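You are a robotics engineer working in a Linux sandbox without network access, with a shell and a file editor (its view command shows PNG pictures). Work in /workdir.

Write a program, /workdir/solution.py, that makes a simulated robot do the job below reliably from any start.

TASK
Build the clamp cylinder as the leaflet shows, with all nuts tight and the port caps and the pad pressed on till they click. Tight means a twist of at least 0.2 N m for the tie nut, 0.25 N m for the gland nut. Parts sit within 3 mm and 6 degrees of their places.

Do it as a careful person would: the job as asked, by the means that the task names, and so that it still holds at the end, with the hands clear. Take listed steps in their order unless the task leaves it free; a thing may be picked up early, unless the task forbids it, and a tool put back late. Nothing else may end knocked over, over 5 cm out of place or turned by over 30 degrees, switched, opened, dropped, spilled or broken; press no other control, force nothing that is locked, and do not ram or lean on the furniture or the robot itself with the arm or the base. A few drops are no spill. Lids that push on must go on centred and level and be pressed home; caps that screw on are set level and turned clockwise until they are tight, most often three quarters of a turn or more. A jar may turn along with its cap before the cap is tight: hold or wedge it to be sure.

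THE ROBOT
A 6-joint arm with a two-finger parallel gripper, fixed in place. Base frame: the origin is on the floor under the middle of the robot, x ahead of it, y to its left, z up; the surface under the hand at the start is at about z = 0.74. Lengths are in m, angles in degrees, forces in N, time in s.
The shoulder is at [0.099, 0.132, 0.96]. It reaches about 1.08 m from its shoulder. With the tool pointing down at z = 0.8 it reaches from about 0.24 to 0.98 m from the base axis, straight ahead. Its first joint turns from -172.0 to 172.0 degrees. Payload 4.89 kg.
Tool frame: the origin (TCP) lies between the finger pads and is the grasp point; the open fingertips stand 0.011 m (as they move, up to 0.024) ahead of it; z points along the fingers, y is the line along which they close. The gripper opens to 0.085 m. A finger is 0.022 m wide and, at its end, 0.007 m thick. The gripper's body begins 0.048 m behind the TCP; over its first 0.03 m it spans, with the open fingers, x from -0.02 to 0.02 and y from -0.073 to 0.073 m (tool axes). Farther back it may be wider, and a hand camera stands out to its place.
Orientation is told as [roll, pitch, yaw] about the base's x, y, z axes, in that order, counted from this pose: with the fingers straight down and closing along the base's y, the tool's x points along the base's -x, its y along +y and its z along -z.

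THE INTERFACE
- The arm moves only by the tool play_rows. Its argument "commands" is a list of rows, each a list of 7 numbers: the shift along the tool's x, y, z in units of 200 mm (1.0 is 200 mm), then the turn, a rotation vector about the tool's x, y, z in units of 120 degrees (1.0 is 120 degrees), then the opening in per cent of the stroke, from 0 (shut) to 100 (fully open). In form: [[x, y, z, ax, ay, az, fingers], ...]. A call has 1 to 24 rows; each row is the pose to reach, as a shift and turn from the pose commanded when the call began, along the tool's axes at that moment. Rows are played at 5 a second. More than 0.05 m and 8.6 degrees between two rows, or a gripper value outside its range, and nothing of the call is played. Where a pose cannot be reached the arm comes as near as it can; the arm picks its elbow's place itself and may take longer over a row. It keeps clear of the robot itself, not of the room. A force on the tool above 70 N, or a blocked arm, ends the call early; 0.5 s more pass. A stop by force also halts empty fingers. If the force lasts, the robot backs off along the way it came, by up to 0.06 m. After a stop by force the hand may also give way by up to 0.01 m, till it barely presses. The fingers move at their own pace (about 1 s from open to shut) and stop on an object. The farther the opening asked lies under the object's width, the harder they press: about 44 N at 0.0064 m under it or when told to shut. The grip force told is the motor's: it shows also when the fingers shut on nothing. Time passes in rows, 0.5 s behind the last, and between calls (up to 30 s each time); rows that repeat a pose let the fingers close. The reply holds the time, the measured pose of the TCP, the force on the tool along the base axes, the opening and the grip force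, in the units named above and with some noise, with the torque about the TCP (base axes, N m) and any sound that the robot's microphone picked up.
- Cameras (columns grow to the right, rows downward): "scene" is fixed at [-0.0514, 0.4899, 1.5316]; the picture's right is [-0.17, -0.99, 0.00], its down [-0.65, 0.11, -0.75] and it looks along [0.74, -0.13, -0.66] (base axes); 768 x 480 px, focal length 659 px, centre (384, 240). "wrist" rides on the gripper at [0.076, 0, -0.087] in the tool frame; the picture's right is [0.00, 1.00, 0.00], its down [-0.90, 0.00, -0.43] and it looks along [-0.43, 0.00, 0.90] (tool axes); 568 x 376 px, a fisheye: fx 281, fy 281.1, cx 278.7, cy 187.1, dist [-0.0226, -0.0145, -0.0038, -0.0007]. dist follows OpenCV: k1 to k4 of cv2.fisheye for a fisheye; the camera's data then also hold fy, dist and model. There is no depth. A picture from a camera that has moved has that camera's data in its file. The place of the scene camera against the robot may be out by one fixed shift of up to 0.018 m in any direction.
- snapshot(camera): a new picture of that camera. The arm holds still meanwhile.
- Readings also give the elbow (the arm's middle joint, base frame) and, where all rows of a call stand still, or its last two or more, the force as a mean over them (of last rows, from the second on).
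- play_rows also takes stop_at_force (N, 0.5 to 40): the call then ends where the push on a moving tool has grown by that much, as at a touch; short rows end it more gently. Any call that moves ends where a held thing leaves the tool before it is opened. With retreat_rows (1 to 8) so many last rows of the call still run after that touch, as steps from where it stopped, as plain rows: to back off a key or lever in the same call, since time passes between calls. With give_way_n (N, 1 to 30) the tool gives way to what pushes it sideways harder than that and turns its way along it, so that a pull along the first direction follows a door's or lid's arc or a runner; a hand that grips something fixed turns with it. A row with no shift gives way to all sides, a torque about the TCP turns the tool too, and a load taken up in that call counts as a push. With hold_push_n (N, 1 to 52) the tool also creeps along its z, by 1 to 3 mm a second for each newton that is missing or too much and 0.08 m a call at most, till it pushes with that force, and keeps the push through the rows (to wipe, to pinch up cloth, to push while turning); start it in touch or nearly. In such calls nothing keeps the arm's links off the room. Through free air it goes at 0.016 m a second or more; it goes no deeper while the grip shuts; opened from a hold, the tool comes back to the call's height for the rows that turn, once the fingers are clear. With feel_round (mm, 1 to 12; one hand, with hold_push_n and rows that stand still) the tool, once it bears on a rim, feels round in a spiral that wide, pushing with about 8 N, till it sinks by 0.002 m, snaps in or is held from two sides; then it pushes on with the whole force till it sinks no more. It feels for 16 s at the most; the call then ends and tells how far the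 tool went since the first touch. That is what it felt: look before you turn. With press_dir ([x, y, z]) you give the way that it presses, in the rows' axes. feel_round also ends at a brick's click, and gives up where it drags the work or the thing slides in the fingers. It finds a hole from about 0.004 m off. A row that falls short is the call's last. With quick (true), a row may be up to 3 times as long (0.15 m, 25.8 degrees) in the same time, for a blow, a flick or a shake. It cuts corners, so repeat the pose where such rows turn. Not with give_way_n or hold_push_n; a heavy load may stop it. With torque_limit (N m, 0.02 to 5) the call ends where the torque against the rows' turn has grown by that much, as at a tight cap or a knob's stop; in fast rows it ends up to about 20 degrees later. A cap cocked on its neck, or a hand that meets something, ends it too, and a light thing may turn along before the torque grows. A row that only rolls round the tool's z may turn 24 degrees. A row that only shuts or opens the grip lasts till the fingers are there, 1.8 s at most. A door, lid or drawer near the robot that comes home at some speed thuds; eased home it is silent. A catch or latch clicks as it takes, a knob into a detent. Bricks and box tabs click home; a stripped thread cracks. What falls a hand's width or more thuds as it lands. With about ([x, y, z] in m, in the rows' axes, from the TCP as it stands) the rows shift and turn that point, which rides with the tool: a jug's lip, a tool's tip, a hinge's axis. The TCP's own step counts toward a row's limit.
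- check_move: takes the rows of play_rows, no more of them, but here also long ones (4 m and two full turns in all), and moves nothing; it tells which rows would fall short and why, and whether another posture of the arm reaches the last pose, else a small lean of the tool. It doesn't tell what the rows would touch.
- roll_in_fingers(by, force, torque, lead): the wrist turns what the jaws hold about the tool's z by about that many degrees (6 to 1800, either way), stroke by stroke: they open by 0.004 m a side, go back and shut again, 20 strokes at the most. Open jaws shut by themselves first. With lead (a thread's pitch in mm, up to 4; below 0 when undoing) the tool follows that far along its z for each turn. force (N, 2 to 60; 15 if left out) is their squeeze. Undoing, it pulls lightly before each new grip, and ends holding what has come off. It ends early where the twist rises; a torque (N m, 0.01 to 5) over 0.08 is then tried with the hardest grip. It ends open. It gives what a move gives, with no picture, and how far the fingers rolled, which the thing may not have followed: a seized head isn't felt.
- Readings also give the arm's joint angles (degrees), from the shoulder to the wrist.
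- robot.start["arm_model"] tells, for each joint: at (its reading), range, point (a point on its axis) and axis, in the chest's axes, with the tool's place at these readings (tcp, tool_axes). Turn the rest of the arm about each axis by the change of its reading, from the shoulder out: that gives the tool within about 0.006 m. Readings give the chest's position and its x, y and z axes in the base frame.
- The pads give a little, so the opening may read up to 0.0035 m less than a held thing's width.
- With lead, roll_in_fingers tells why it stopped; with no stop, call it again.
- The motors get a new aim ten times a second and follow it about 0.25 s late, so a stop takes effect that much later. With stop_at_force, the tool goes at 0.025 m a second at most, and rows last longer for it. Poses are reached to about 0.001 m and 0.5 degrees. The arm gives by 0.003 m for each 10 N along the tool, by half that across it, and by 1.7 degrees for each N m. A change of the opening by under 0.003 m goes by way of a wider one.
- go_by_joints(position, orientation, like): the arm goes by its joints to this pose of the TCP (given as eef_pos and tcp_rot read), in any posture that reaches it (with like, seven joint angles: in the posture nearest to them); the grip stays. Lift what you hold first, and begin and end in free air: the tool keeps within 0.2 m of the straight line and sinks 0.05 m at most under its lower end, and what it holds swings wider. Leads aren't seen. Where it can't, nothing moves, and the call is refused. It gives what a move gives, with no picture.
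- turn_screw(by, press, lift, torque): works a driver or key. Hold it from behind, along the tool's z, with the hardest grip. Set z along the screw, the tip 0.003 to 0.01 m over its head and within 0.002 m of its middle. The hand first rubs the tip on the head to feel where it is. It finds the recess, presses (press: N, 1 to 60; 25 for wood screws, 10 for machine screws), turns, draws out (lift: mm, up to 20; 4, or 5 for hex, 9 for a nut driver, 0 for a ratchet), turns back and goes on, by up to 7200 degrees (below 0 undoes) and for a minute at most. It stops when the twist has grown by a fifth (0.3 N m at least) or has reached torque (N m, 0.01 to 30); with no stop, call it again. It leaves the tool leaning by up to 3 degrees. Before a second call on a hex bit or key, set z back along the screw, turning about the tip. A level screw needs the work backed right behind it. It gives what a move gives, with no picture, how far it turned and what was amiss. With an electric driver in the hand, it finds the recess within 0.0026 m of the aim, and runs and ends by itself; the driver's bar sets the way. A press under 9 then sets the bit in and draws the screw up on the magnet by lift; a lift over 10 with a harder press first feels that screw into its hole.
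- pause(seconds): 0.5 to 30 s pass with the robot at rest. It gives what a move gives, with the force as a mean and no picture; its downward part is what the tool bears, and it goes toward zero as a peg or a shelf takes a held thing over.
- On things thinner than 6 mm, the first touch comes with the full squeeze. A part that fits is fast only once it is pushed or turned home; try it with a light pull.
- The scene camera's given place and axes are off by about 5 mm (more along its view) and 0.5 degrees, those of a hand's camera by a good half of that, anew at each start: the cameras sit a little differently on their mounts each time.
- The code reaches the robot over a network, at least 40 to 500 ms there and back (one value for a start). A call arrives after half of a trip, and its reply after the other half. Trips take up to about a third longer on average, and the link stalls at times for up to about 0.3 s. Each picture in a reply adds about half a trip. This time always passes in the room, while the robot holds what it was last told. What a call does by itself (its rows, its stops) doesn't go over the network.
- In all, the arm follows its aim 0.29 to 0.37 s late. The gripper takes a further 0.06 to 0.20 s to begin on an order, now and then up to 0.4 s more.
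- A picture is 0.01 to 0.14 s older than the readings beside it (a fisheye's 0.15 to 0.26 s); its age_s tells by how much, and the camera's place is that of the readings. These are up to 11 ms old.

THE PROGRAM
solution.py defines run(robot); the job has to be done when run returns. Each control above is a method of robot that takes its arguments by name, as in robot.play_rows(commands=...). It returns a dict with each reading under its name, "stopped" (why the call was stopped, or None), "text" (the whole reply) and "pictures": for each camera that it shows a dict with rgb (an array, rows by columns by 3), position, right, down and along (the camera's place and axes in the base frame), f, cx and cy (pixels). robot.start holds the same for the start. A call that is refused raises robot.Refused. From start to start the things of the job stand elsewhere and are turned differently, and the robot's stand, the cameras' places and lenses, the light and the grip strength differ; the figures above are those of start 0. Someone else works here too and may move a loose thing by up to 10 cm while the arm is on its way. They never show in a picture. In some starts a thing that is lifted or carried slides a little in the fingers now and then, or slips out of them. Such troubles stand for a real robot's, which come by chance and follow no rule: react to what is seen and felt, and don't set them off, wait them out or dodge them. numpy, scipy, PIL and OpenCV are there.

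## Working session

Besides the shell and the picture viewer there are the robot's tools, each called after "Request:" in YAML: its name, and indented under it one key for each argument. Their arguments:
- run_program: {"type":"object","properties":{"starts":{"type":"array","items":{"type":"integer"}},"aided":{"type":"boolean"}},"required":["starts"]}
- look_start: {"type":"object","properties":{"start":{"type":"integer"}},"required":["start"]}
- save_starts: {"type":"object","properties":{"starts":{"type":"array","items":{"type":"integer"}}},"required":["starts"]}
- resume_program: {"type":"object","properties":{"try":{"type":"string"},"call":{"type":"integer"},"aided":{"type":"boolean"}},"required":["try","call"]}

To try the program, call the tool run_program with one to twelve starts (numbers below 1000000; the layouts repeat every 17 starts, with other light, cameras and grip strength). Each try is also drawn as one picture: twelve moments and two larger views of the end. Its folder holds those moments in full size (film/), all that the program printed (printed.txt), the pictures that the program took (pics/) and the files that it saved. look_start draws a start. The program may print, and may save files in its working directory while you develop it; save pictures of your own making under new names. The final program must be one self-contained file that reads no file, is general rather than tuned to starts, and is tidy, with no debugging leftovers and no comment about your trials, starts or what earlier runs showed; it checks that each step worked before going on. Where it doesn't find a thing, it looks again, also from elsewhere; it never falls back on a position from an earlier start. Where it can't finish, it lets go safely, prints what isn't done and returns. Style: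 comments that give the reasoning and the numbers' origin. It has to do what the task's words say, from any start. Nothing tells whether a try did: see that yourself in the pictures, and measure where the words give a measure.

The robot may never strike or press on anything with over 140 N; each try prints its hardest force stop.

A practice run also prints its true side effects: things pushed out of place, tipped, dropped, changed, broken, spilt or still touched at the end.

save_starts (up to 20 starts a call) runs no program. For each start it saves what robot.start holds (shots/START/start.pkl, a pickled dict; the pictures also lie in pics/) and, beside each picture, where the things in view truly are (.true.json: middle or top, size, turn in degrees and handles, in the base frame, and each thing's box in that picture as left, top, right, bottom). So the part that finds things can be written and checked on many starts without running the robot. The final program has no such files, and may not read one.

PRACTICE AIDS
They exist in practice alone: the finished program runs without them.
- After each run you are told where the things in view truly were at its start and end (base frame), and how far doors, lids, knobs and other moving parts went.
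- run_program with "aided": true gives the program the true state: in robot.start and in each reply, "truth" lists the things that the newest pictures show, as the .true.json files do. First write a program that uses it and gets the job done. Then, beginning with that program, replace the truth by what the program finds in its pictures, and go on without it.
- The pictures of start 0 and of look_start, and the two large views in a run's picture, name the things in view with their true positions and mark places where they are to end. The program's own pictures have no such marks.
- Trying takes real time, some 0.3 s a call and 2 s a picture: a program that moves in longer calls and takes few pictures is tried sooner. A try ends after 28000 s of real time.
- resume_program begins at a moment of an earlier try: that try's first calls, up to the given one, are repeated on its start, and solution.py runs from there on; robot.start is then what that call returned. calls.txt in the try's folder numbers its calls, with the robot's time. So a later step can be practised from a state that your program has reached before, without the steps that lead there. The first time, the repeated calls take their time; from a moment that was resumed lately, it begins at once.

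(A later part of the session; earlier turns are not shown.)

Request:
run_program:
  starts: [0,1,2,3,4,5,6,7,8,9,10,11]
  aided: true

```text
start 0: the program ran to its end; ended at 1211 s after 565 calls; force stops 0; side effects: none; picture: runs/018_start0/film.png
truly, at the start (base frame, m): cylinder barrel middle [0.538, 0.715, 0.767], turned -56.0 degrees; piston rod middle [0.618, 0.312, 0.802], turned 96.0 degrees; stop ring middle [0.48, 0.367, 0.748], turned 134.0 degrees; cylinder head middle [0.678, 0.541, 0.757], turned -50.0 degrees; gland bush middle [0.758, 0.02, 0.752], turned -40.0 degrees; wiper middle [0.699, 0.222, 0.745], turned 161.0 degrees; tie nut middle [0.526, 0.487, 0.748], turned -128.0 degrees; tie nut middle [0.63, 0.458, 0.748], turned -46.0 degrees; tie nut middle [0.945, 0.074, 0.748], turned 120.0 degrees; tie nut middle [0.52, 0.408, 0.748], turned 148.0 degrees; port cap middle [0.479, 0.537, 0.747], turned 31.0 degrees; port cap middle [0.814, 0.447, 0.747], turned 78.0 degrees; gland nut middle [0.945, -0.022, 0.756], turned 70.0 degrees; clamp pad middle [0.887, 0.365, 0.748], turned -18.0 degrees
truly, at the end (base frame, m): cylinder barrel middle [0.538, 0.715, 0.767], turned -56.0 degrees; piston rod middle [0.688, 0.24, 0.806], turned 82.0 degrees; stop ring middle [0.566, 0.357, 0.748], turned 45.0 degrees; cylinder head middle [0.63, 0.58, 0.757], turned -55.0 degrees; gland bush middle [0.758, 0.02, 0.752], turned -40.0 degrees; wiper middle [0.72, 0.201, 0.746], turned 161.0 degrees; tie nut middle [0.526, 0.487, 0.748], turned -128.0 degrees; tie nut middle [0.769, 0.488, 0.748], turned -21.0 degrees; tie nut middle [0.945, 0.074, 0.748], turned 120.0 degrees; tie nut middle [0.52, 0.408, 0.748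], turned 148.0 degrees; port cap middle [0.479, 0.537, 0.747], turned 31.0 degrees; port cap middle [0.814, 0.447, 0.747], turned 78.0 degrees; gland nut middle [0.945, -0.022, 0.756], turned 70.0 degrees; clamp pad middle [0.888, 0.365, 0.748], turned -17.0 degrees; leaflet middle [0.908, 0.554, 0.873], turned -45.0 degrees
== clamp pad lift ok 58
== piston rod lift FAILED 332
== stop ring base ok 58
== head lift ok 42
== tie nut leaflet ok 94
== barrel lift FAILED 332
== head lift ok 42
== stop ring lift ok 60

start 1: the program ran to its end; ended at 1179 s after 540 calls; force stops 0; side effects: none; picture: runs/018_start1/film.png
truly, at the start (base frame, m): cylinder barrel middle [0.851, -0.284, 0.767], turned -126.0 degrees; piston rod middle [0.507, -0.327, 0.802], turned 164.0 degrees; stop ring middle [0.686, -0.497, 0.748], turned -68.0 degrees; cylinder head middle [0.661, -0.178, 0.757], turned -136.0 degrees; gland bush middle [0.429, -0.749, 0.752], turned -116.0 degrees; wiper middle [0.587, -0.572, 0.745], turned 163.0 degrees; tie nut middle [0.795, -0.335, 0.748], turned -31.0 degrees; tie nut middle [0.614, -0.277, 0.748], turned -28.0 degrees; tie nut middle [0.563, -0.629, 0.748], turned -46.0 degrees; tie nut middle [0.386, -0.826, 0.748], turned -4.0 degrees; port cap middle [0.743, -0.306, 0.747], turned -26.0 degrees; port cap middle [0.434, -0.38, 0.747], turned 115.0 degrees; gland nut middle [0.334, -0.359, 0.756], turned -113.0 degrees; clamp pad middle [0.362, -0.477, 0.748], turned 137.0 degrees; scrap tray middle [0.438, -0.622, 0.754], turned -135.0 degrees
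truly, at the end (base frame, m): cylinder barrel middle [0.559, -0.46, 0.793], turned -141.0 degrees; piston rod middle [0.559, -0.46, 0.835], turned 164.0 degrees; cylinder head middle [0.547, -0.472, 0.834], turned -135.0 degrees; gland bush middle [0.429, -0.749, 0.752], turned -116.0 degrees; wiper middle [0.576, -0.567, 0.745], turned -21.0 degrees; tie nut middle [0.795, -0.335, 0.748], turned -31.0 degrees; tie nut middle [0.614, -0.277, 0.748], turned -28.0 degrees; tie nut middle [0.362, -0.568, 0.748], turned -29.0 degrees; tie nut middle [0.386, -0.826, 0.748], turned -4.0 degrees; port cap middle [0.282, -0.423, 0.749], turned -45.0 degrees; port cap middle [0.516, -0.672, 0.747], turned 95.0 degrees; gland nut middle [0.334, -0.359, 0.756], turned -113.0 degrees; clamp pad middle [0.362, -0.477, 0.748], turned 138.0 degrees; scrap tray middle [0.438, -0.622, 0.754], turned -135.0 degrees; leaflet middle [0.766, -0.625, 0.873], turned -135.0 degrees
== blue port cap carry FAILED 333
== tie nut tray ok 194
== wiper lift FAILED 331
== red port cap tray ok 64

start 2: the program ran to its end; ended at 1222 s after 622 calls; force stops 0; side effects: none; picture: runs/018_start2/film.png
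truly, at the start (base frame, m): cylinder barrel middle [0.189, 0.563, 0.767], turned -66.0 degrees; piston rod middle [0.111, 0.829, 0.802], turned 172.0 degrees; stop ring middle [-0.03, 0.907, 0.748], turned 74.0 degrees; cylinder head middle [-0.026, 0.684, 0.757], turned 133.0 degrees; gland bush middle [0.481, 0.511, 0.752], turned -165.0 degrees; wiper middle [0.101, 0.764, 0.745], turned -137.0 degrees; tie nut middle [0.218, 0.824, 0.748], turned -48.0 degrees; tie nut middle [0.524, 0.637, 0.748], turned -155.0 degrees; tie nut middle [0.245, 0.486, 0.748], turned 83.0 degrees; tie nut middle [0.41, 0.412, 0.748], turned 174.0 degrees; port cap middle [0.165, 0.855, 0.747], turned -172.0 degrees; port cap middle [0.368, 0.536, 0.747], turned -41.0 degrees; gland nut middle [0.325, 0.617, 0.756], turned 1.0 degrees; clamp pad middle [0.466, 0.664, 0.748], turned 147.0 degrees
truly, at the end (base frame, m): cylinder barrel middle [0.28, 0.72, 0.793], turned -34.0 degrees; piston rod middle [0.28, 0.72, 0.835], turned -172.0 degrees; stop ring middle [0.28, 0.72, 0.8], turned 107.0 degrees; cylinder head middle [0.297, 0.72, 0.834], turned 0.0 degrees; gland bush middle [0.468, 0.506, 0.752], turned -166.0 degrees; wiper middle [0.099, 0.765, 0.745], turned -138.0 degrees; tie nut middle [0.229, 0.841, 0.748], turned -38.0 degrees; tie nut middle [0.525, 0.639, 0.748], turned -148.0 degrees; tie nut middle [0.328, 0.8, 0.748], turned 109.0 degrees; tie nut middle [0.41, 0.412, 0.748], turned 174.0 degrees; port cap middle [0.264, 0.55, 0.747], turned -83.0 degrees; port cap middle [0.398, 0.833, 0.747], turned -22.0 degrees; gland nut middle [0.323, 0.601, 0.756], turned 10.0 degrees; clamp pad middle [0.466, 0.664, 0.748], turned 147.0 degrees; scrap tray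 middle [0.48, 0.75, 0.754], turned 0.0 degrees; leaflet middle [0.25, 0.984, 0.873], turned 0.0 degrees
== gland nut lift ok 64
== tie nut lift ok 61
== wiper lift ok 58
== gland bush lift ok 98
== tie nut lift ok 57
== blue port cap base ok 127
== tie nut side FAILED 332
== red port cap tray ok 60

start 3: the program ran to its end; ended at 935 s after 467 calls; force stops 0; side effects: none; picture: runs/018_start3/film.png
truly, at the start (base frame, m): cylinder barrel middle [0.252, 0.429, 0.767], turned 0.0 degrees; piston rod middle [0.317, 0.33, 0.802], turned 151.0 degrees; stop ring middle [0.117, 0.595, 0.748], turned -28.0 degrees; cylinder head middle [0.019, 0.452, 0.757], turned -179.0 degrees; gland bush middle [0.459, 0.291, 0.752], turned -139.0 degrees; wiper middle [0.393, 0.664, 0.745], turned 109.0 degrees; tie nut middle [0.435, 0.371, 0.748], turned -56.0 degrees; tie nut middle [0.324, 0.469, 0.748], turned -72.0 degrees; tie nut middle [0.45, 0.693, 0.748], turned -100.0 degrees; tie nut middle [0.323, 0.664, 0.748], turned -15.0 degrees; port cap middle [0.133, 0.66, 0.747], turned 3.0 degrees; port cap middle [0.421, 0.423, 0.747], turned -30.0 degrees; gland nut middle [0.644, 0.557, 0.756], turned 67.0 degrees; clamp pad middle [0.7, 0.358, 0.748], turned -171.0 degrees; scrap tray middle [0.53, 0.6, 0.754], turned 0.0 degrees
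truly, at the end (base frame, m): 
== clamp pad lift ok 62
== barrel lift ok 62
== head lift ok 50
== piston rod lift ok 62
== barrel lift ok 63
== stop ring base ok 84
== head lift ok 47
== tie nut lift ok 70
== piston rod lift ok 61
== stop ring carry ok 136

start 4: the program ran to its end; ended at 1223 s after 613 calls; force stops 0; side effects: none; picture: runs/018_start4/film.png
truly, at the start (base frame, m): cylinder barrel middle [0.487, 0.569, 0.767], turned 117.0 degrees; piston rod middle [0.219, 0.512, 0.802], turned -174.0 degrees; stop ring middle [0.115, 0.64, 0.748], turned 84.0 degrees; cylinder head middle [0.248, 0.69, 0.757], turned -107.0 degrees; gland bush middle [0.499, 0.403, 0.752], turned -89.0 degrees; wiper middle [0.732, 0.586, 0.745], turned 170.0 degrees; tie nut middle [0.366, 0.771, 0.748], turned 158.0 degrees; tie nut middle [0.444, 0.784, 0.748], turned -118.0 degrees; tie nut middle [0.663, 0.786, 0.748], turned 77.0 degrees; tie nut middle [0.635, 0.589, 0.748], turned 17.0 degrees; port cap middle [0.151, 0.701, 0.747], turned 59.0 degrees; port cap middle [0.544, 0.49, 0.747], turned -170.0 degrees; gland nut middle [0.779, 0.684, 0.756], turned 133.0 degrees; clamp pad middle [0.583, 0.591, 0.748], turned -31.0 degrees
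truly, at the end (base frame, m): cylinder barrel middle [0.43, 0.67, 0.793], turned 143.0 degrees; piston rod middle [0.43, 0.67, 0.835], turned -55.0 degrees; cylinder head middle [0.448, 0.67, 0.834], turned 0.0 degrees; gland bush middle [0.499, 0.403, 0.752], turned -89.0 degrees; wiper middle [0.719, 0.609, 0.745], turned -180.0 degrees; tie nut middle [0.367, 0.787, 0.748], turned 143.0 degrees; tie nut middle [0.456, 0.635, 0.848], turned -179.0 degrees; tie nut middle [0.663, 0.786, 0.748], turned 77.0 degrees; tie nut middle [0.635, 0.589, 0.748], turned 17.0 degrees; port cap middle [0.144, 0.709, 0.747], turned 41.0 degrees; port cap middle [0.663, 0.396, 0.747], turned -45.0 degrees; gland nut middle [0.779, 0.684, 0.756], turned 133.0 degrees; clamp pad middle [0.583, 0.591, 0.748], turned -31.0 degrees; leaflet middle [0.41, 0.934, 0.873], turned 0.0 degrees; scrap tray middle [0.63, 0.7, 0.754], turned 0.0 degrees
== wiper tray ok 128
== blue port cap lift ok 94
== red port cap lift ok 123
== tie nut carry FAILED 334
== tie nut carry ok 78

start 5: the program ran to its end; ended at 1433 s after 621 calls; force stops 0; side effects: cy scrap was pushed out of place; picture: runs/018_start5/film.png
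truly, at the start (base frame, m): cylinder barrel middle [0.366, 0.435, 0.767], turned -31.0 degrees; piston rod middle [0.199, 0.696, 0.802], turned 120.0 degrees; stop ring middle [0.039, 0.763, 0.748], turned 36.0 degrees; cylinder head middle [0.216, 0.491, 0.757], turned -94.0 degrees; gland bush middle [0.723, 0.782, 0.752], turned -29.0 degrees; wiper middle [0.448, 0.792, 0.745], turned -100.0 degrees; tie nut middle [0.386, 0.531, 0.748], turned -89.0 degrees; tie nut middle [0.496, 0.639, 0.748], turned -108.0 degrees; tie nut middle [0.317, 0.517, 0.748], turned -123.0 degrees; tie nut middle [0.662, 0.525, 0.748], turned -161.0 degrees; port cap middle [0.282, 0.783, 0.747], turned 41.0 degrees; port cap middle [0.464, 0.521, 0.747], turned 145.0 degrees; gland nut middle [0.555, 0.57, 0.756], turned 42.0 degrees; clamp pad middle [0.684, 0.607, 0.748], turned -72.0 degrees
truly, at the end (base frame, m): cylinder barrel middle [0.38, 0.67, 0.793], turned 13.0 degrees; piston rod middle [0.38, 0.67, 0.835], turned 135.0 degrees; cylinder head middle [0.397, 0.671, 0.834], turned 0.0 degrees; gland bush middle [0.376, 0.789, 0.752], turned 31.0 degrees; wiper middle [0.448, 0.792, 0.745], turned -100.0 degrees; tie nut middle [0.757, 0.585, 0.755], turned -109.0 degrees; tie nut middle [0.408, 0.554, 0.748], turned -22.0 degrees; tie nut middle [0.323, 0.533, 0.748], turned -127.0 degrees; tie nut middle [0.662, 0.525, 0.748], turned -161.0 degrees; port cap middle [0.282, 0.783, 0.747], turned 41.0 degrees; port cap middle [0.464, 0.519, 0.747], turned 155.0 degrees; gland nut middle [0.555, 0.57, 0.756], turned 42.0 degrees; scrap tray middle [0.717, 0.608, 0.766], turned 4.0 degrees
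== gland bush leaflet ok 67
== red port cap lift ok 61
== tie nut tray ok 70
== tie nut base ok 141
== tie nut carry ok 232
== clamp pad side FAILED 335

start 6: the program crashed; ended at 435 s after 195 calls; force stops 0; side effects: cy tube is still touched; picture: runs/018_start6/film.png
truly, at the start (base frame, m): cylinder barrel middle [0.09, 0.734, 0.767], turned -16.0 degrees; piston rod middle [0.236, 0.83, 0.802], turned -109.0 degrees; stop ring middle [-0.057, 0.844, 0.748], turned -149.0 degrees; cylinder head middle [0.02, 0.513, 0.757], turned -120.0 degrees; gland bush middle [0.536, 0.581, 0.752], turned 74.0 degrees; wiper middle [0.316, 0.456, 0.745], turned -41.0 degrees; tie nut middle [0.195, 0.502, 0.748], turned -107.0 degrees; tie nut middle [0.245, 0.558, 0.748], turned -104.0 degrees; tie nut middle [0.634, 0.514, 0.748], turned -54.0 degrees; tie nut middle [0.174, 0.605, 0.748], turned -130.0 degrees; port cap middle [0.014, 0.754, 0.747], turned -163.0 degrees; port cap middle [0.252, 0.601, 0.747], turned -8.0 degrees; gland nut middle [0.377, 0.541, 0.756], turned 5.0 degrees; clamp pad middle [0.307, 0.815, 0.748], turned -118.0 degrees
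truly, at the end (base frame, m): cylinder barrel middle [0.065, 0.813, 0.767], turned -17.0 degrees; piston rod middle [0.241, 0.83, 0.802], turned -116.0 degrees; stop ring middle [-0.056, 0.844, 0.748], turned -149.0 degrees; cylinder head middle [0.019, 0.512, 0.757], turned -120.0 degrees; tie nut middle [0.195, 0.502, 0.748], turned -107.0 degrees; tie nut middle [0.245, 0.558, 0.748], turned -104.0 degrees; tie nut middle [0.174, 0.605, 0.748], turned -130.0 degrees; port cap middle [0.014, 0.754, 0.747], turned -163.0 degrees; port cap middle [0.252, 0.601, 0.747], turned -8.0 degrees; clamp pad middle [0.307, 0.815, 0.748], turned -118.0 degrees; leaflet middle [0.26, 0.978, 0.873], turned 0.0 degrees
== barrel lift ok 61
== piston rod lift ok 62
== piston rod lift ok 57
== head lift ok 46
Traceback (most recent call last):
  File "solution.py", line 1808, in run
    try: j.install(place)
         ~~~~~~~~~^^^^^^^
  File "solution.py", line 1561, in install
    fitted = attempt(place.kind, self.put_on, place, stuck)
  File "solution.py", line 1679, in attempt
    action(*arguments)
    ~~~~~~^^^^^^^^^^^^
  File "solution.py", line 1554, in put_on
    self.bring(place, bumped)
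    ~~~~~~~~~~^^^^^^^^^^^^^^^
  File "solution.py", line 1790, in bring
    self.travel(next(options())); note('drop at',mm(self.base.pose.local(self.carried.pose.p))); self.arm.grip(self.arm.gap+0.012)
                ~~~~^^^^^^^^^^^
StopIteration

start 7: the program ran to its end; ended at 1498 s after 701 calls; force stops 0; side effects: none; picture: runs/018_start7/film.png
truly, at the start (base frame, m): cylinder barrel middle [0.222, 0.605, 0.767], turned 148.0 degrees; piston rod middle [0.238, 0.477, 0.802], turned -22.0 degrees; stop ring middle [0.143, 0.861, 0.748], turned 158.0 degrees; cylinder head middle [0.051, 0.595, 0.757], turned 57.0 degrees; gland bush middle [0.554, 0.562, 0.752], turned 90.0 degrees; wiper middle [0.697, 0.518, 0.745], turned -142.0 degrees; tie nut middle [0.248, 0.758, 0.748], turned 91.0 degrees; tie nut middle [0.356, 0.486, 0.748], turned -113.0 degrees; tie nut middle [0.549, 0.397, 0.748], turned 109.0 degrees; tie nut middle [0.438, 0.778, 0.748], turned -13.0 degrees; port cap middle [0.207, 0.676, 0.747], turned -34.0 degrees; port cap middle [0.763, 0.66, 0.747], turned 149.0 degrees; gland nut middle [0.484, 0.541, 0.756], turned -109.0 degrees; clamp pad middle [0.478, 0.425, 0.748], turned 35.0 degrees
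truly, at the end (base frame, m): cylinder barrel middle [0.38, 0.67, 0.793], turned 173.0 degrees; piston rod middle [0.38, 0.671, 0.835], turned 8.0 degrees; cylinder head middle [0.398, 0.67, 0.834], turned 0.0 degrees; gland bush middle [0.553, 0.562, 0.752], turned 90.0 degrees; wiper middle [0.684, 0.628, 0.745], turned -122.0 degrees; tie nut middle [0.608, 0.603, 0.748], turned 74.0 degrees; tie nut middle [0.356, 0.486, 0.748], turned -113.0 degrees; tie nut middle [0.549, 0.397, 0.748], turned 109.0 degrees; tie nut middle [0.828, 0.621, 0.747], turned 152.0 degrees; port cap middle [0.207, 0.676, 0.747], turned -34.0 degrees; port cap middle [0.301, 0.789, 0.747], turned -174.0 degrees; gland nut middle [0.433, 0.665, 0.859], turned -106.0 degrees; clamp pad middle [0.039, 0.656, 0.748], turned -46.0 degrees; leaflet middle [0.41, 0.93, 0.873], turned 0.0 degrees
== clamp pad carry ok 145
== tie nut carry FAILED 336
== tie nut tray ok 60
== wiper tray ok 62
== red port cap leaflet ok 96
== tie nut lift ok 63
== gland nut base FAILED 336

start 8: the program ran to its end; ended at 1171 s after 582 calls; force stops 0; side effects: none; picture: runs/018_start8/film.png
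truly, at the start (base frame, m): cylinder barrel middle [0.263, 0.621, 0.767], turned -132.0 degrees; piston rod middle [0.252, 0.723, 0.802], turned 131.0 degrees; stop ring middle [0.112, 0.781, 0.748], turned 49.0 degrees; cylinder head middle [0.117, 0.56, 0.757], turned -97.0 degrees; gland bush middle [0.71, 0.569, 0.752], turned 94.0 degrees; wiper middle [0.504, 0.564, 0.745], turned 98.0 degrees; tie nut middle [0.433, 0.434, 0.748], turned -17.0 degrees; tie nut middle [0.209, 0.539, 0.748], turned -73.0 degrees; tie nut middle [0.776, 0.592, 0.748], turned -11.0 degrees; tie nut middle [0.761, 0.671, 0.748], turned 148.0 degrees; port cap middle [0.13, 0.704, 0.747], turned 56.0 degrees; port cap middle [0.578, 0.585, 0.747], turned -55.0 degrees; gland nut middle [0.572, 0.374, 0.756], turned 154.0 degrees; clamp pad middle [0.384, 0.787, 0.748], turned -178.0 degrees
truly, at the end (base frame, m): cylinder barrel middle [0.43, 0.67, 0.793], turned -101.0 degrees; piston rod middle [0.431, 0.67, 0.835], turned 162.0 degrees; cylinder head middle [0.447, 0.67, 0.834], turned 0.0 degrees; gland bush middle [0.71, 0.569, 0.752], turned 94.0 degrees; wiper middle [0.506, 0.555, 0.745], turned 67.0 degrees; tie nut middle [0.432, 0.421, 0.752], turned 2.0 degrees; tie nut middle [0.213, 0.56, 0.748], turned -78.0 degrees; tie nut middle [0.776, 0.592, 0.748], turned -11.0 degrees; tie nut middle [0.761, 0.671, 0.748], turned 148.0 degrees; port cap middle [0.13, 0.704, 0.747], turned 56.0 degrees; port cap middle [0.587, 0.609, 0.747], turned 17.0 degrees; gland nut middle [0.569, 0.376, 0.756], turned 154.0 degrees; clamp pad middle [0.613, 0.554, 0.748], turned 157.0 degrees; scrap tray middle [0.63, 0.7, 0.754], turned 0.0 degrees; leaflet middle [0.483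, 0.925, 0.873], turned -2.0 degrees
== wiper carry ok 120
== red port cap lift ok 121
== gland nut lift ok 63
== tie nut lift FAILED 335
== tie nut lift ok 102
== clamp pad tray ok 59

start 9: the program crashed; ended at 510 s after 237 calls; force stops 0; side effects: cy tube is still touched; picture: runs/018_start9/film.png
truly, at the start (base frame, m): cylinder barrel middle [0.202, 0.75, 0.767], turned -123.0 degrees; piston rod middle [0.226, 0.534, 0.802], turned 47.0 degrees; stop ring middle [0.07, 0.853, 0.748], turned 19.0 degrees; cylinder head middle [0.009, 0.562, 0.757], turned -106.0 degrees; gland bush middle [0.607, 0.855, 0.752], turned 27.0 degrees; wiper middle [0.747, 0.677, 0.745], turned 175.0 degrees; tie nut middle [0.429, 0.595, 0.748], turned 148.0 degrees; tie nut middle [0.554, 0.527, 0.748], turned -107.0 degrees; tie nut middle [0.131, 0.63, 0.748], turned 130.0 degrees; tie nut middle [0.182, 0.662, 0.748], turned 95.0 degrees; port cap middle [-0.024, 0.852, 0.747], turned -138.0 degrees; port cap middle [0.418, 0.824, 0.747], turned -41.0 degrees; gland nut middle [0.653, 0.643, 0.756], turned 34.0 degrees; clamp pad middle [0.549, 0.608, 0.748], turned -174.0 degrees
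truly, at the end (base frame, m): cylinder barrel middle [0.202, 0.75, 0.767], turned -121.0 degrees; piston rod middle [0.226, 0.534, 0.802], turned 47.0 degrees; stop ring middle [0.07, 0.853, 0.748], turned 19.0 degrees; cylinder head middle [0.009, 0.562, 0.757], turned -106.0 degrees; gland bush middle [0.607, 0.855, 0.752], turned 27.0 degrees; wiper middle [0.747, 0.677, 0.745], turned 175.0 degrees; tie nut middle [0.429, 0.595, 0.748], turned 148.0 degrees; tie nut middle [0.554, 0.527, 0.748], turned -107.0 degrees; tie nut middle [0.131, 0.63, 0.748], turned 130.0 degrees; tie nut middle [0.182, 0.662, 0.748], turned 95.0 degrees; port cap middle [-0.024, 0.852, 0.747], turned -138.0 degrees; port cap middle [0.418, 0.824, 0.747], turned -41.0 degrees; gland nut middle [0.653, 0.643, 0.756], turned 34.0 degrees; clamp pad middle [0.068, 0.756, 0.748], turned 167.0 degrees; leaflet middle [0.323, 0.959, 0.873], turned 0.0 degrees
== barrel lift ok 61
== clamp pad leaflet FAILED 333
Traceback (most recent call last):
  File "solution.py", line 1808, in run
    try: j.install(place)
         ~~~~~~~~~^^^^^^^
  File "solution.py", line 1561, in install
    fitted = attempt(place.kind, self.put_on, place, stuck)
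  File "solution.py", line 1679, in attempt
    action(*arguments)
    ~~~~~~^^^^^^^^^^^^
  File "solution.py", line 1554, in put_on
    self.bring(place, bumped)
    ~~~~~~~~~~^^^^^^^^^^^^^^^
  File "solution.py", line 1790, in bring
    self.travel(next(options())); note('drop at',mm(self.base.pose.local(self.carried.pose.p))); self.arm.grip(self.arm.gap+0.012)
                ~~~~^^^^^^^^^^^
StopIteration

start 10: the program crashed; ended at 696 s after 326 calls; force stops 0; side effects: cy nut0 is still touched; picture: runs/018_start10/film.png
truly, at the start (base frame, m): cylinder barrel middle [0.776, 0.399, 0.767], turned 151.0 degrees; piston rod middle [0.879, 0.306, 0.802], turned -89.0 degrees; stop ring middle [0.602, 0.285, 0.748], turned 73.0 degrees; cylinder head middle [0.532, 0.477, 0.757], turned -166.0 degrees; gland bush middle [0.686, 0.022, 0.752], turned 89.0 degrees; wiper middle [0.652, 0.227, 0.745], turned -110.0 degrees; tie nut middle [0.6, 0.173, 0.748], turned -64.0 degrees; tie nut middle [0.882, 0.152, 0.748], turned -125.0 degrees; tie nut middle [0.901, -0.033, 0.748], turned -27.0 degrees; tie nut middle [0.708, -0.132, 0.748], turned -41.0 degrees; port cap middle [0.903, 0.542, 0.747], turned 129.0 degrees; port cap middle [0.783, -0.135, 0.747], turned -161.0 degrees; gland nut middle [0.898, -0.157, 0.756], turned -104.0 degrees; clamp pad middle [0.555, 0.095, 0.748], turned 168.0 degrees
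truly, at the end (base frame, m): cylinder barrel middle [0.77, 0.22, 0.793], turned 136.0 degrees; piston rod middle [0.77, 0.221, 0.835], turned -104.0 degrees; cylinder head middle [0.77, 0.203, 0.834], turned -90.0 degrees; gland bush middle [0.697, 0.038, 0.752], turned 93.0 degrees; wiper middle [0.646, 0.24, 0.745], turned -120.0 degrees; tie nut middle [0.6, 0.173, 0.748], turned -67.0 degrees; tie nut middle [0.882, 0.152, 0.748], turned -125.0 degrees; tie nut middle [0.901, -0.033, 0.748], turned -27.0 degrees; tie nut middle [0.708, -0.132, 0.748], turned -41.0 degrees; port cap middle [0.903, 0.542, 0.747], turned 129.0 degrees; port cap middle [0.783, -0.135, 0.747], turned -161.0 degrees; gland nut middle [0.898, -0.157, 0.756], turned -104.0 degrees; clamp pad middle [0.555, 0.095, 0.748], turned 168.0 degrees; scrap tray middle [0.8, 0.02, 0.754], turned -90.0 degrees; leaflet middle [1.024, 0.227, 0.873], turned -90.0 degrees
== wiper lift ok 59
== clamp pad lift FAILED 339
== gland bush lift ok 63
Traceback (most recent call last):
  File "solution.py", line 1808, in run
    try: j.install(place)
         ~~~~~~~~~^^^^^^^
  File "solution.py", line 1561, in install
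    fitted = attempt(place.kind, self.put_on, place, stuck)
  File "solution.py", line 1679, in attempt
    action(*arguments)
    ~~~~~~^^^^^^^^^^^^
  File "solution.py", line 1554, in put_on
    self.bring(place, bumped)
    ~~~~~~~~~~^^^^^^^^^^^^^^^
  File "solution.py", line 1790, in bring
    self.travel(next(options())); note('drop at',mm(self.base.pose.local(self.carried.pose.p))); self.arm.grip(self.arm.gap+0.012)
                ~~~~^^^^^^^^^^^
StopIteration

start 11: the program ran to its end; ended at 1222 s after 539 calls; force stops 0; side effects: none; picture: runs/018_start11/film.png
truly, at the start (base frame, m): cylinder barrel middle [0.16, 0.579, 0.767], turned -135.0 degrees; piston rod middle [-0.039, 0.8, 0.802], turned 136.0 degrees; stop ring middle [0.176, 0.783, 0.748], turned -60.0 degrees; cylinder head middle [0.029, 0.575, 0.757], turned -1.0 degrees; gland bush middle [0.306, 0.499, 0.752], turned -172.0 degrees; wiper middle [0.359, 0.575, 0.745], turned -44.0 degrees; tie nut middle [0.491, 0.398, 0.748], turned -5.0 degrees; tie nut middle [0.338, 0.438, 0.748], turned -131.0 degrees; tie nut middle [0.16, 0.689, 0.748], turned -68.0 degrees; tie nut middle [0.512, 0.587, 0.748], turned 133.0 degrees; port cap middle [0.024, 0.744, 0.747], turned 90.0 degrees; port cap middle [0.368, 0.771, 0.747], turned -111.0 degrees; gland nut middle [0.434, 0.53, 0.756], turned 111.0 degrees; clamp pad middle [0.578, 0.591, 0.748], turned -82.0 degrees
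truly, at the end (base frame, m): cylinder barrel middle [0.33, 0.67, 0.793], turned -105.0 degrees; piston rod middle [0.33, 0.67, 0.835], turned 140.0 degrees; cylinder head middle [0.346, 0.671, 0.834], turned 0.0 degrees; gland bush middle [0.442, 0.553, 0.752], turned -133.0 degrees; wiper middle [0.359, 0.575, 0.745], turned -44.0 degrees; tie nut middle [0.491, 0.398, 0.748], turned -5.0 degrees; tie nut middle [0.641, 0.682, 0.748], turned -125.0 degrees; tie nut middle [0.143, 0.712, 0.748], turned -123.0 degrees; tie nut middle [0.512, 0.587, 0.748], turned 133.0 degrees; port cap middle [0.027, 0.745, 0.747], turned 100.0 degrees; port cap middle [0.543, 0.534, 0.747], turned -89.0 degrees; gland nut middle [0.134, 0.633, 0.756], turned -96.0 degrees; clamp pad middle [0.578, 0.591, 0.748], turned -82.0 degrees; scrap tray middle [0.53, 0.7, 0.754], turned 0.0 degrees
== tie nut tray ok 74
== red port cap carry ok 69
== gland nut base ok 159
== blue port cap lift ok 63
== gland bush leaflet ok 216
== wiper leaflet FAILED 331
```

```bash
cd /workdir; for n in 0 1 2; do echo "######## $n"; awk '/=== TEST/{buf=""} {if ($0 ~ /#/) buf=buf"\n"substr($0,1,190)} /=== RESULT/{if ($0 ~ /FAILED/) print buf}' runs/018_start$n/trace.txt | grep -v "fits\|find_at" | head -70; done
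```

```text
######## 0

   # === TEST piston rod lift
   # grasp piston rod 0 [195, 0, 0] 0
   # confirm piston rod [-0.6, -0.3, 0.0] 0.58 0.95 1.0
   # confirm piston rod [0.3, -0.3, 0.0] 0.56 0.95 1.0
   # TROUBLE DROPPED lift
   # LANDED {}
   # survey 12 [] missing ['piston rod', 'wiper'] tray [([-199.7, -30.8, 0.0], np.float64(0.48))]
   # examined [-19.7, 107.8] piston rod tilt 100 at [-45.4, 116.4, 19.2] score 0.23 close 0.15 colour 0.89
   # examine False truth [-57.4, 117.8, 20.9] 94
   # examined [-118.7, 125.3] piston rod tilt 100 at [-74.5, 119.2, 19.2] score 0.12 close 0.13 colour 0.32
   # examine False truth [-57.4, 117.8, 20.9] 94
   # examined [-72.7, 118.3] piston rod tilt 100 at [-45.4, 116.3, 19.2] score 0.25 close 0.18 colour 0.87
   # examine True truth [-57.4, 117.8, 20.9] 94
   # examined [-207.9, -378.7] wiper tilt 0 at [-198.1, -363.7, 5.4] score 0.27 close 0.19 colour 0.00
   # examine False truth [-57.4, 117.8, 20.9] 94
   # examined [458.5, -329.7] wiper tilt 90 at [444.0, -324.4, 14.3] score 0.18 close 0.21 colour 0.00
   # examine False truth [-57.4, 117.8, 20.9] 94
   # grasp piston rod 100 [129, -47, -100] 0.0
   # confirm piston rod [-0.5, -0.1, 0.0] 0.35 0.83 1.0
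   # confirm piston rod [0.5, -0.7, 0.0] 0.33 0.76 1.0
   # examined [-45.8, 116.8] piston rod tilt 0 at [-48.7, 115.0, 50.0] score 0.24 close 0.17 colour 0.98
   # examine False truth [-36.9, 114.3, 65.9] 15
   # TROUBLE it is not to be seen on the bench
   # LANDED {(-36.9, 114.3, 65.9): 15}
   # survey 12 [('wiper', 0.37)] missing ['piston rod'] tray [([-199.3, -29.9, 0.0], np.float64(0.52))]
   # examined [-86.1, 118.4] wiper tilt 0 at [-86.6, 118.4, 5.4] score 0.51 close 0.44 colour 0.83
   # examine True truth [-36.9, 114.3, 65.9] 15
   # examined [-62.1, 114.8] piston rod tilt 0 at [-49.1, 115.1, 50.0] score 0.25 close 0.17 colour 0.97
   # examine False truth [-36.9, 114.3, 65.9] 15
   # examined [-465.1, 110.5] piston rod tilt 100 at [-474.7, 58.6, 19.2] score 0.10 close 0.13 colour 0.84
   # examine False truth [-36.9, 114.3, 65.9] 15
   # examined [-181.8, -168.3] piston rod tilt 100 at [-136.3, -161.0, 19.2] score 0.17 close 0.16 colour 0.40
   # examine False truth [-36.9, 114.3, 65.9] 15
   # examined [-636.6, 101.3] piston rod tilt 100 at [-663.4, 132.1, 19.2] score 0.14 close 0.16 colour 0.81
   # examine False truth [-36.9, 114.3, 65.9] 15
   # examined [443.5, 119.3] piston rod tilt 100 at [455.7, 141.2, 19.2] score 0.11 close 0.10 colour 0.25
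   # examine False truth [-36.9, 114.3, 65.9] 15
   # TROUBLE it is not to be seen on the bench
   # LANDED {(-36.9, 114.3, 65.9): 15}
   # survey 13 [] missing ['piston rod'] tray [([-199.9, -31.3, 0.0], np.float64(0.48))]
   # examined [-20.3, 422.5] piston rod tilt 100 at [30.2, 414.2, 19.2] score 0.09 close 0.09 colour 0.06
   # examine False truth [-36.9, 114.3, 65.9] 15
   # examined [240.7, -169.2] piston rod tilt 100 at [240.7, -123.7, 19.2] score 0.08 close 0.10 colour 0.57
   # examine False truth [-36.9, 114.3, 65.9] 15
   # === RESULT piston rod lift FAILED 332

   # === TEST barrel lift
   # grasp barrel 0 [195, 0, 0] 0
   # confirm barrel [1.2, -4.2, 0.0] 0.57 0.88 1.0
   # TROUBLE the fingers met something on the way down
   # LANDED {(405.5, -114.7, 26.9): 0}
   # survey 12 [('barrel', 0.61)] missing [] tray [([-199.8, -30.5, 0.0], np.float64(0.53))]
   # examined [409.2, -118.0] barrel tilt 0 at [406.0, -115.4, 27.3] score 0.55 close 0.34 colour 0.84
   # examine True truth [405.5, -114.7, 26.9] 0
   # grasp barrel 0 [195, 0, 0] 0
   # confirm barrel [0.8, 0.1, 0.0] 0.58 0.94 1.0
   # TROUBLE the fingers met something on the way down
   # LANDED {(405.5, -114.7, 26.9): 0}
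   # survey 12 [('barrel', 0.54)] missing [] tray [([-200.1, -31.1, 0.0], np.float64(0.48))]
   # examined [408.2, -117.2] barrel tilt 0 at [405.8, -115.7, 27.3] score 0.57 close 0.35 colour 0.84
   # examine True truth [405.5, -114.7, 26.9] 0
   # grasp barrel 0 [195, 0, 0] 0
   # confirm barrel [0.5, 0.1, 0.0] 0.59 0.94 1.0
   # TROUBLE the fingers met something on the way down
   # LANDED {(405.5, -114.7, 26.9): 0}
   # survey 12 [('barrel', 0.65)] missing [] tray [([-199.9, -30.6, 0.0], np.float64(0.47))]
   # examined [406.5, -117.0] barrel tilt 0 at [405.7, -115.5, 27.3] score 0.57 close 0.37 colour 0.84
   # examine True truth [405.5, -114.7, 26.9] 0
   # grasp barrel 0 [195, 0, 0] 0
######## 1

   # === TEST blue port cap carry
   # grasp blue port cap 0 [150, 0, 0] 0
   # confirm blue port cap [-0.1, 0.3, 0.0] 0.6 0.95 1.0
   # confirm blue port cap [0.2, -0.4, 0.0] 0.6 0.89 1.0
   # drop at [-142.8, 136.7, 170.7]
   # TROUBLE DROPPED carry
   # LANDED {(-154.8, 252.3, 7.3): 180}
   # survey 9 [('blue port cap', 0.55)] missing [] tray [([-199.6, -29.8, 0.0], np.float64(0.49))]
   # examined [-153.5, 253.6] blue port cap tilt 180 at [-153.9, 252.4, 7.1] score 0.67 close 0.36 colour 0.89
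   # examine True truth [-154.8, 252.3, 7.3] 180
   # grasp blue port cap 180 [105, -47, -90] 0.0
   # confirm blue port cap [-0.3, -0.1, 0.0] 0.68 0.97 1.0
   # confirm blue port cap [0.2, 0.1, 0.0] 0.45 0.94 1.0
   # grasp blue port cap 90 [45, 43, 90] 0.0
   # confirm blue port cap [-1.8, -2.7, 0.0] 0.63 0.89 1.0
   # confirm blue port cap [0.0, 0.0, 0.0] 0.0 0.0 0.0
   # TROUBLE it is no longer where it was seen
   # LANDED {(-169.7, 222.0, 9.3): 89}
   # survey 9 [('blue port cap', 0.42)] missing [] tray [([-199.5, -29.1, 0.0], np.float64(0.49))]
   # examined [-170.6, 221.5] blue port cap tilt 90 at [-169.1, 221.5, 9.2] score 0.47 close 0.35 colour 0.78
   # examine True truth [-169.7, 222.0, 9.3] 89
   # grasp blue port cap 90 [46, 43, 90] 0.0
   # confirm blue port cap [0.0, -0.1, 0.0] 0.63 0.88 1.0
   # confirm blue port cap [0.0, 0.0, 0.0] 0.0 0.0 0.0
   # TROUBLE it is no longer where it was seen
   # LANDED {(-169.7, 222.0, 9.3): 89}
   # survey 9 [('blue port cap', 0.4)] missing [] tray [([-199.8, -30.3, 0.0], np.float64(0.51))]
   # examined [-169.4, 220.6] blue port cap tilt 90 at [-169.4, 221.3, 9.2] score 0.45 close 0.34 colour 0.80
   # examine True truth [-169.7, 222.0, 9.3] 89
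   # grasp blue port cap 90 [45, 43, 90] 0.0
   # confirm blue port cap [-0.1, 0.2, 0.0] 0.63 0.89 1.0
   # confirm blue port cap [0.0, 0.0, 0.0] 0.0 0.0 0.0
   # TROUBLE it is no longer where it was seen
   # LANDED {(-169.7, 222.0, 9.3): 89}
   # survey 9 [('blue port cap', 0.45)] missing [] tray [([-199.6, -29.7, 0.0], np.float64(0.49))]
   # examined [-169.1, 220.7] blue port cap tilt 90 at [-169.2, 221.6, 9.2] score 0.47 close 0.34 colour 0.78
   # examine True truth [-169.7, 222.0, 9.3] 89
   # grasp blue port cap 90 [46, 43, 90] 0.0
   # confirm blue port cap [0.2, 0.1, 0.0] 0.63 0.91 1.0
   # confirm blue port cap [0.0, 0.0, 0.0] 0.0 0.0 0.0
   # TROUBLE it is no longer where it was seen
   # LANDED {(-169.7, 222.0, 9.3): 89}
   # survey 9 [('blue port cap', 0.4)] missing [] tray [([-199.8, -29.2, 0.0], np.float64(0.48))]
   # examined [-170.0, 220.8] blue port cap tilt 90 at [-169.3, 221.3, 9.2] score 0.47 close 0.34 colour 0.79
   # examine True truth [-169.7, 222.0, 9.3] 89
   # grasp blue port cap 90 [45, 43, 90] 0.0
   # confirm blue port cap [0.1, 0.3, 0.0] 0.63 0.9 1.0
   # confirm blue port cap [0.0, 0.0, 0.0] 0.0 0.0 0.0
   # TROUBLE it is no longer where it was seen
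   # LANDED {(-169.7, 222.0, 9.3): 89}
   # survey 9 [('blue port cap', 0.39)] missing [] tray [([-199.9, -29.9, 0.0], np.float64(0.5))]
   # examined [-169.7, 220.7] blue port cap tilt 90 at [-169.3, 221.5, 9.2] score 0.47 close 0.35 colour 0.76
   # examine True truth [-169.7, 222.0, 9.3] 89
   # grasp blue port cap 90 [45, 43, 90] 0.0
   # === RESULT blue port cap carry FAILED 333

   # === TEST wiper lift
   # grasp wiper 0 [75, 0, 0] 0
   # confirm wiper [-0.8, -0.3, 0.0] 0.62 0.97 1.0
   # confirm wiper [-0.1, -0.3, 0.0] 0.56 0.94 1.0
   # TROUBLE DROPPED lift
   # LANDED {(-64.4, -88.0, 5.3): 180}
   # survey 8 [('wiper', 0.52)] missing [] tray [([-200.0, -30.4, 0.0], np.float64(0.51))]
   # examined [-64.0, -88.1] wiper tilt 0 at [-63.8, -87.6, 5.4] score 0.61 close 0.45 colour 0.98
   # examine True truth [-64.4, -88.0, 5.3] 180
   # grasp wiper 0 [120, 0, 0] 0
   # confirm wiper [0.4, -0.2, 0.0] 0.54 0.96 1.0
   # confirm wiper [0.0, 0.0, 0.0] 0.0 0.0 1.0
   # TROUBLE it is no longer where it was seen
######## 2

   # === TEST tie nut side
   # grasp tie nut 0 [240, 0, 0] 0
   # confirm tie nut [-0.8, 0.5, 0.0] 0.55 0.96 1.0
   # confirm tie nut [-0.1, 0.5, 0.0] 0.63 0.96 1.0
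   # drop at [-48.3, -79.7, 29.0]
   # TROUBLE DROPPED side
   # LANDED {(-48.5, -79.7, 8.5): 0}
   # survey 9 [('tie nut', 0.45)] missing [] tray [([-201.0, -29.6, 0.0], np.float64(0.47))]
   # examined [-49.6, -79.1] tie nut tilt 0 at [-48.4, -79.6, 7.7] score 0.58 close 0.53 colour 0.98
   # examine True truth [-48.5, -79.7, 8.5] 0
   # grasp tie nut 0 [270, -12, 0] 0
   # confirm tie nut [-0.0, 0.6, 0.0] 0.63 0.95 1.0
   # confirm tie nut [0.0, 0.0, 0.0] 0.0 0.0 1.0
   # TROUBLE it is no longer where it was seen
   # LANDED {(-48.5, -79.7, 8.5): 0}
   # survey 9 [('tie nut', 0.47)] missing [] tray [([-200.3, -28.7, 0.0], np.float64(0.48))]
   # examined [-48.5, -78.5] tie nut tilt 0 at [-48.5, -79.6, 7.7] score 0.58 close 0.53 colour 0.98
   # examine True truth [-48.5, -79.7, 8.5] 0
   # grasp tie nut 0 [270, -12, 0] 0
   # confirm tie nut [-0.1, 0.6, 0.0] 0.63 0.95 1.0
   # confirm tie nut [0.0, 0.0, 0.0] 0.0 0.0 1.0
   # TROUBLE it is no longer where it was seen
   # LANDED {(-48.5, -79.7, 8.5): 0}
   # survey 9 [('tie nut', 0.46)] missing [] tray [([-200.4, -30.4, 0.0], np.float64(0.53))]
   # examined [-48.9, -78.9] tie nut tilt 0 at [-48.4, -79.7, 7.7] score 0.59 close 0.53 colour 0.98
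   # examine True truth [-48.5, -79.7, 8.5] 0
   # grasp tie nut 0 [270, -12, 0] 0
   # confirm tie nut [-0.2, 0.8, 0.0] 0.63 0.95 1.0
   # confirm tie nut [0.0, 0.0, 0.0] 0.0 0.0 1.0
   # TROUBLE it is no longer where it was seen
   # LANDED {(-48.5, -79.7, 8.5): 0}
   # survey 9 [('tie nut', 0.45)] missing [] tray [([-200.5, -29.7, 0.0], np.float64(0.49))]
   # examined [-49.3, -79.5] tie nut tilt 0 at [-48.5, -79.7, 7.7] score 0.57 close 0.52 colour 0.98
   # examine True truth [-48.5, -79.7, 8.5] 0
   # grasp tie nut 0 [270, -12, 0] 0
   # confirm tie nut [-0.3, 0.4, 0.0] 0.64 0.95 1.0
   # confirm tie nut [-0.1, 5.9, 0.0] 0.44 0.0 1.0
   # TROUBLE it is no longer where it was seen
   # LANDED {(-48.5, -79.7, 8.5): 0}
   # survey 9 [('tie nut', 0.49)] missing [] tray [([-199.9, -29.0, 0.0], np.float64(0.48))]
   # examined [-48.2, -78.6] tie nut tilt 0 at [-48.2, -79.7, 7.7] score 0.61 close 0.57 colour 0.98
   # examine True truth [-48.5, -79.7, 8.5] 0
   # grasp tie nut 0 [270, -12, 0] 0
   # confirm tie nut [0.2, 0.4, 0.0] 0.62 0.96 1.0
   # confirm tie nut [0.0, -0.2, 0.0] 0.21 0.0 1.0
   # TROUBLE it is no longer where it was seen
   # LANDED {(-48.5, -79.7, 8.5): 0}
   # survey 9 [('tie nut', 0.43)] missing [] tray [([-200.5, -30.7, 0.0], np.float64(0.52))]
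   # examined [-49.3, -78.9] tie nut tilt 0 at [-48.7, -79.6, 7.7] score 0.61 close 0.56 colour 0.98
   # examine True truth [-48.5, -79.7, 8.5] 0
   # grasp tie nut 0 [270, -12, 0] 0
   # confirm tie nut [-0.5, 0.3, 0.0] 0.63 0.95 1.0
   # confirm tie nut [0.0, 0.0, 0.0] 0.0 0.0 1.0
   # TROUBLE it is no longer where it was seen
   # === RESULT tie nut side FAILED 332
```

```bash
cd /workdir && for n in 1 4 5 7 8 9 10 11; do echo "######## $n"; awk '/=== TEST/{buf=""} {if ($0 ~ /#/) buf=buf"\n"substr($0,1,170)} /=== RESULT/{if ($0 ~ /FAILED/) {print buf > "/tmp/blk_" FILENUM "_" (++c) }}' FILENUM=$n runs/018_start$n/trace.txt; for f in /tmp/blk_${n}_*; do [ $n = 1 ] && continue; grep -v "fits\|find_at\|examine [TF]" $f | sed 's/tray \[.*//' | sed -n '2p;6,20p'; echo; done; done
```

```text
######## 1
######## 4
   # === TEST tie nut carry
   # drop at [-9.8, 6.0, 171.2]
   # TROUBLE DROPPED carry
   # LANDED {(-26.5, 35.6, 107.9): 47}
   # survey 9 [] missing ['tie nut'] 
   # examined [-204.2, -380.4] tie nut tilt 90 at [-198.4, -365.2, 12.6] score 0.23 close 0.19 colour 0.97
   # TROUBLE there is no room for the fingers
   # LANDED {(-26.5, 35.6, 107.9): 47}
   # survey 9 [] missing ['tie nut'] 
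   # examined [-184.7, -160.4] tie nut tilt 90 at [-169.6, -164.1, 12.6] score 0.12 close 0.16 colour 0.60
   # examined [268.3, -361.9] tie nut tilt 90 at [256.0, -360.5, 12.6] score 0.11 close 0.07 colour 0.39
   # examined [-471.9, -276.0] tie nut tilt 90 at [-473.0, -264.1, 12.6] score 0.11 close 0.21 colour 0.82
   # examined [-481.8, -333.5] tie nut tilt 90 at [-492.4, -347.8, 12.6] score 0.12 close 0.12 colour 0.00
   # examined [220.4, -162.0] tie nut tilt 90 at [226.9, -178.8, 12.6] score 0.16 close 0.13 colour 0.93
   # TROUBLE it is not to be seen on the bench
   # LANDED {(-26.5, 35.6, 107.9): 47}

######## 5
   # === TEST clamp pad side
   # examined [-376.5, 81.5] tie nut tilt 90 at [-373.2, 87.4, 15.6] score 0.17 close 0.14 colour 0.58
   # examined [58.2, 420.3] tie nut tilt 90 at [42.7, 424.5, 12.6] score 0.07 close 0.06 colour 0.00
   # examined [-181.7, -173.3] tie nut tilt 90 at [-175.1, -185.4, 12.6] score 0.11 close 0.10 colour 0.97
   # examined [449.5, 114.5] tie nut tilt 90 at [453.4, 129.0, 12.6] score 0.24 close 0.26 colour 0.29
   # examined [-235.8, -383.5] tie nut tilt 90 at [-219.4, -382.2, 12.6] score 0.21 close 0.19 colour 0.98
   # examined [-367.8, 73.4] clamp pad tilt 0 at [-372.5, 84.4, 10.9] score 0.34 close 0.20 colour 0.00
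   # TROUBLE it is not to be seen on the bench
   # LANDED {(-303.5, 62.0, 7.6): 0}
   # survey 8 [] missing ['tie nut', 'clamp pad'] 
   # examined [-510.5, 107.8] tie nut tilt 90 at [-505.2, 103.7, 12.6] score 0.14 close 0.12 colour 0.77
   # examined [-650.5, 109.6] tie nut tilt 90 at [-646.3, 96.8, 12.6] score 0.34 close 0.33 colour 0.93
   # examined [-654.1, 372.1] clamp pad tilt 90 at [-669.4, 386.6, 14.4] score 0.21 close 0.23 colour 0.00
   # examined [-508.4, -374.7] clamp pad tilt 180 at [-493.4, -359.7, 7.9] score 0.05 close 0.03 colour 0.00
   # examined [-575.5, 120.0] clamp pad tilt 90 at [-564.3, 105.0, 14.4] score 0.07 close 0.11 colour 0.00
   # TROUBLE it is not to be seen on the bench

######## 7
   # === TEST tie nut carry
   # drop at [-198.5, 105.9, 170.7]
   # TROUBLE DROPPED carry
   # LANDED {(-448.0, 47.2, 7.5): 180}
   # survey 9 [('tie nut', 0.44)] missing [] 
   # examined [-446.4, 51.0] tie nut tilt 180 at [-448.9, 47.4, 7.7] score 0.40 close 0.32 colour 0.99
   # grasp tie nut 180 [180, 43, 90] 0.0
   # confirm tie nut [-0.3, 0.6, 0.0] 0.3 0.98 1.0
   # TROUBLE the fingers met something on the way down
   # LANDED {(-448.0, 47.2, 7.5): 180}
   # survey 9 [] missing ['tie nut'] 
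   # examined [-465.4, 103.0] tie nut tilt 90 at [-462.9, 107.5, 12.6] score 0.15 close 0.15 colour 0.54
   # examined [-430.3, 60.6] tie nut tilt 0 at [-445.1, 49.4, 7.7] score 0.21 close 0.15 colour 0.95
   # examined [-518.0, 105.3] tie nut tilt 90 at [-501.2, 107.0, 12.6] score 0.14 close 0.11 colour 0.71
   # examined [-256.1, -318.6] tie nut tilt 90 at [-271.0, -325.8, 12.6] score 0.22 close 0.19 colour 0.98
   # TROUBLE there is no room for the fingers

   # === TEST gland nut base
   # drop at [-59.3, 2.5, 131.6]
   # TROUBLE DROPPED base
   # LANDED {(-52.8, 4.9, 119.5): 17}
   # survey 8 [('gland nut', 0.37)] missing [] 
   # examined [-22.0, -1.9] gland nut tilt 90 at [-32.8, 5.3, 119.5] score 0.11 close 0.10 colour 0.95
   # examined [-256.1, -321.1] gland nut tilt 90 at [-250.9, -327.6, 22.4] score 0.13 close 0.14 colour 0.88
   # examined [175.7, -166.7] gland nut tilt 90 at [160.8, -180.4, 22.4] score 0.12 close 0.10 colour 0.92
   # examined [456.5, -338.0] gland nut tilt 90 at [458.9, -338.1, 22.4] score 0.06 close 0.05 colour 0.14
   # examined [100.7, -159.6] gland nut tilt 90 at [85.1, -150.5, 22.4] score 0.20 close 0.21 colour 0.57
   # grasp gland nut 90 [270, 12, 0] 0
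   # confirm gland nut [-0.2, 0.6, 0.0] 0.01 0.47 1.0
   # TROUBLE it is no longer where it was seen
   # LANDED {(-52.8, 4.9, 119.5): 17}
   # survey 8 [] missing ['gland nut'] 
   # examined [451.2, -285.6] gland nut tilt 90 at [455.7, -269.0, 22.4] score 0.26 close 0.26 colour 0.89

######## 8
   # === TEST tie nut lift
   # TROUBLE DROPPED lift
   # LANDED {(-1.3, 249.5, 11.5): 90}
   # survey 9 [] missing ['tie nut'] 
   # examined [-4.3, 247.5] tie nut tilt 90 at [-0.3, 248.5, 12.6] score 0.34 close 0.27 colour 0.76
   # grasp tie nut 90 [-88, 43, 90] 0.0
   # confirm tie nut [0.0, -1.3, 0.0] 0.44 0.32 1.0
   # TROUBLE it is no longer where it was seen
   # LANDED {(-1.3, 249.5, 11.5): 90}
   # survey 9 [] missing ['tie nut'] 
   # examined [5.7, 242.5] tie nut tilt 90 at [-0.5, 248.6, 12.6] score 0.31 close 0.26 colour 0.81
   # grasp tie nut 90 [-88, 43, 90] 0.0
   # confirm tie nut [-0.2, -1.0, 0.0] 0.46 0.32 1.0
   # TROUBLE it is no longer where it was seen
   # LANDED {(-1.3, 249.5, 11.5): 90}
   # survey 9 [] missing ['tie nut'] 

######## 9
   # === TEST clamp pad leaflet
   # drop at [165.8, -148.4, 98.1]
   # TROUBLE DROPPED leaflet
   # LANDED {(164.2, -85.1, 8.7): 180}
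   # survey 13 [('clamp pad', 0.51)] missing [] 
   # examined [163.6, -85.9] clamp pad tilt 180 at [163.9, -85.1, 7.9] score 0.60 close 0.36 colour 0.91
   # grasp clamp pad 180 [255, 0, 0] 0
   # confirm clamp pad [-0.1, 0.4, 0.0] 0.54 0.89 1.0
   # confirm clamp pad [0.1, -0.7, 0.0] 0.58 0.0 1.0
   # TROUBLE it is no longer where it was seen
   # LANDED {(164.2, -85.1, 8.7): 180}
   # survey 13 [('clamp pad', 0.4)] missing [] 
   # examined [164.4, -84.7] clamp pad tilt 180 at [163.6, -85.1, 7.9] score 0.60 close 0.35 colour 0.94
   # grasp clamp pad 180 [255, 0, 0] 0
   # confirm clamp pad [0.2, 0.5, 0.0] 0.56 0.87 1.0
   # confirm clamp pad [-0.3, -0.5, 0.0] 0.58 0.3 1.0

######## 10
   # === TEST clamp pad lift
   # TROUBLE it is no longer where it was seen
   # LANDED {(-125.4, 215.0, 8.2): 0}
   # survey 9 [('clamp pad', 0.6)] missing [] 
   # examined [-125.5, 215.4] clamp pad tilt 0 at [-125.3, 214.7, 7.9] score 0.66 close 0.49 colour 0.67
   # grasp clamp pad 0 [180, 0, 0] 0
   # confirm clamp pad [0.3, -0.0, 0.0] 0.62 0.97 1.0
   # confirm clamp pad [-0.1, -0.0, 0.0] 0.57 0.25 1.0
   # TROUBLE it is no longer where it was seen
   # LANDED {(-125.4, 215.0, 8.2): 0}
   # survey 9 [('clamp pad', 0.59)] missing [] 
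   # examined [-125.5, 214.8] clamp pad tilt 0 at [-125.2, 214.6, 7.9] score 0.66 close 0.50 colour 0.66
   # grasp clamp pad 0 [180, 0, 0] 0
   # confirm clamp pad [-0.0, -0.2, 0.0] 0.62 0.97 1.0
   # confirm clamp pad [0.5, 0.2, 0.0] 0.57 0.28 1.0
   # TROUBLE it is no longer where it was seen

######## 11
   # === TEST wiper leaflet
   # TROUBLE it is no longer where it was seen
   # LANDED {(-28.9, 95.0, 5.4): 0}
   # survey 9 [('wiper', 0.54)] missing [] 
   # examined [-29.3, 94.2] wiper tilt 0 at [-29.7, 94.8, 5.4] score 0.61 close 0.48 colour 0.97
   # grasp wiper 0 [75, 0, 0] 0
   # confirm wiper [0.2, 0.0, 0.0] 0.56 0.97 1.0
   # confirm wiper [0.0, 0.0, 0.0] 0.0 0.0 1.0
   # TROUBLE it is no longer where it was seen
   # LANDED {(-28.9, 95.0, 5.4): 0}
   # survey 9 [('wiper', 0.51)] missing [] 
   # examined [-30.2, 95.0] wiper tilt 0 at [-29.7, 94.7, 5.4] score 0.60 close 0.48 colour 0.99
   # grasp wiper 0 [75, 0, 0] 0
   # confirm wiper [0.3, -0.0, 0.0] 0.58 0.96 1.0
   # confirm wiper [0.0, 0.0, 0.0] 0.0 0.0 1.0
   # TROUBLE it is no longer where it was seen
```

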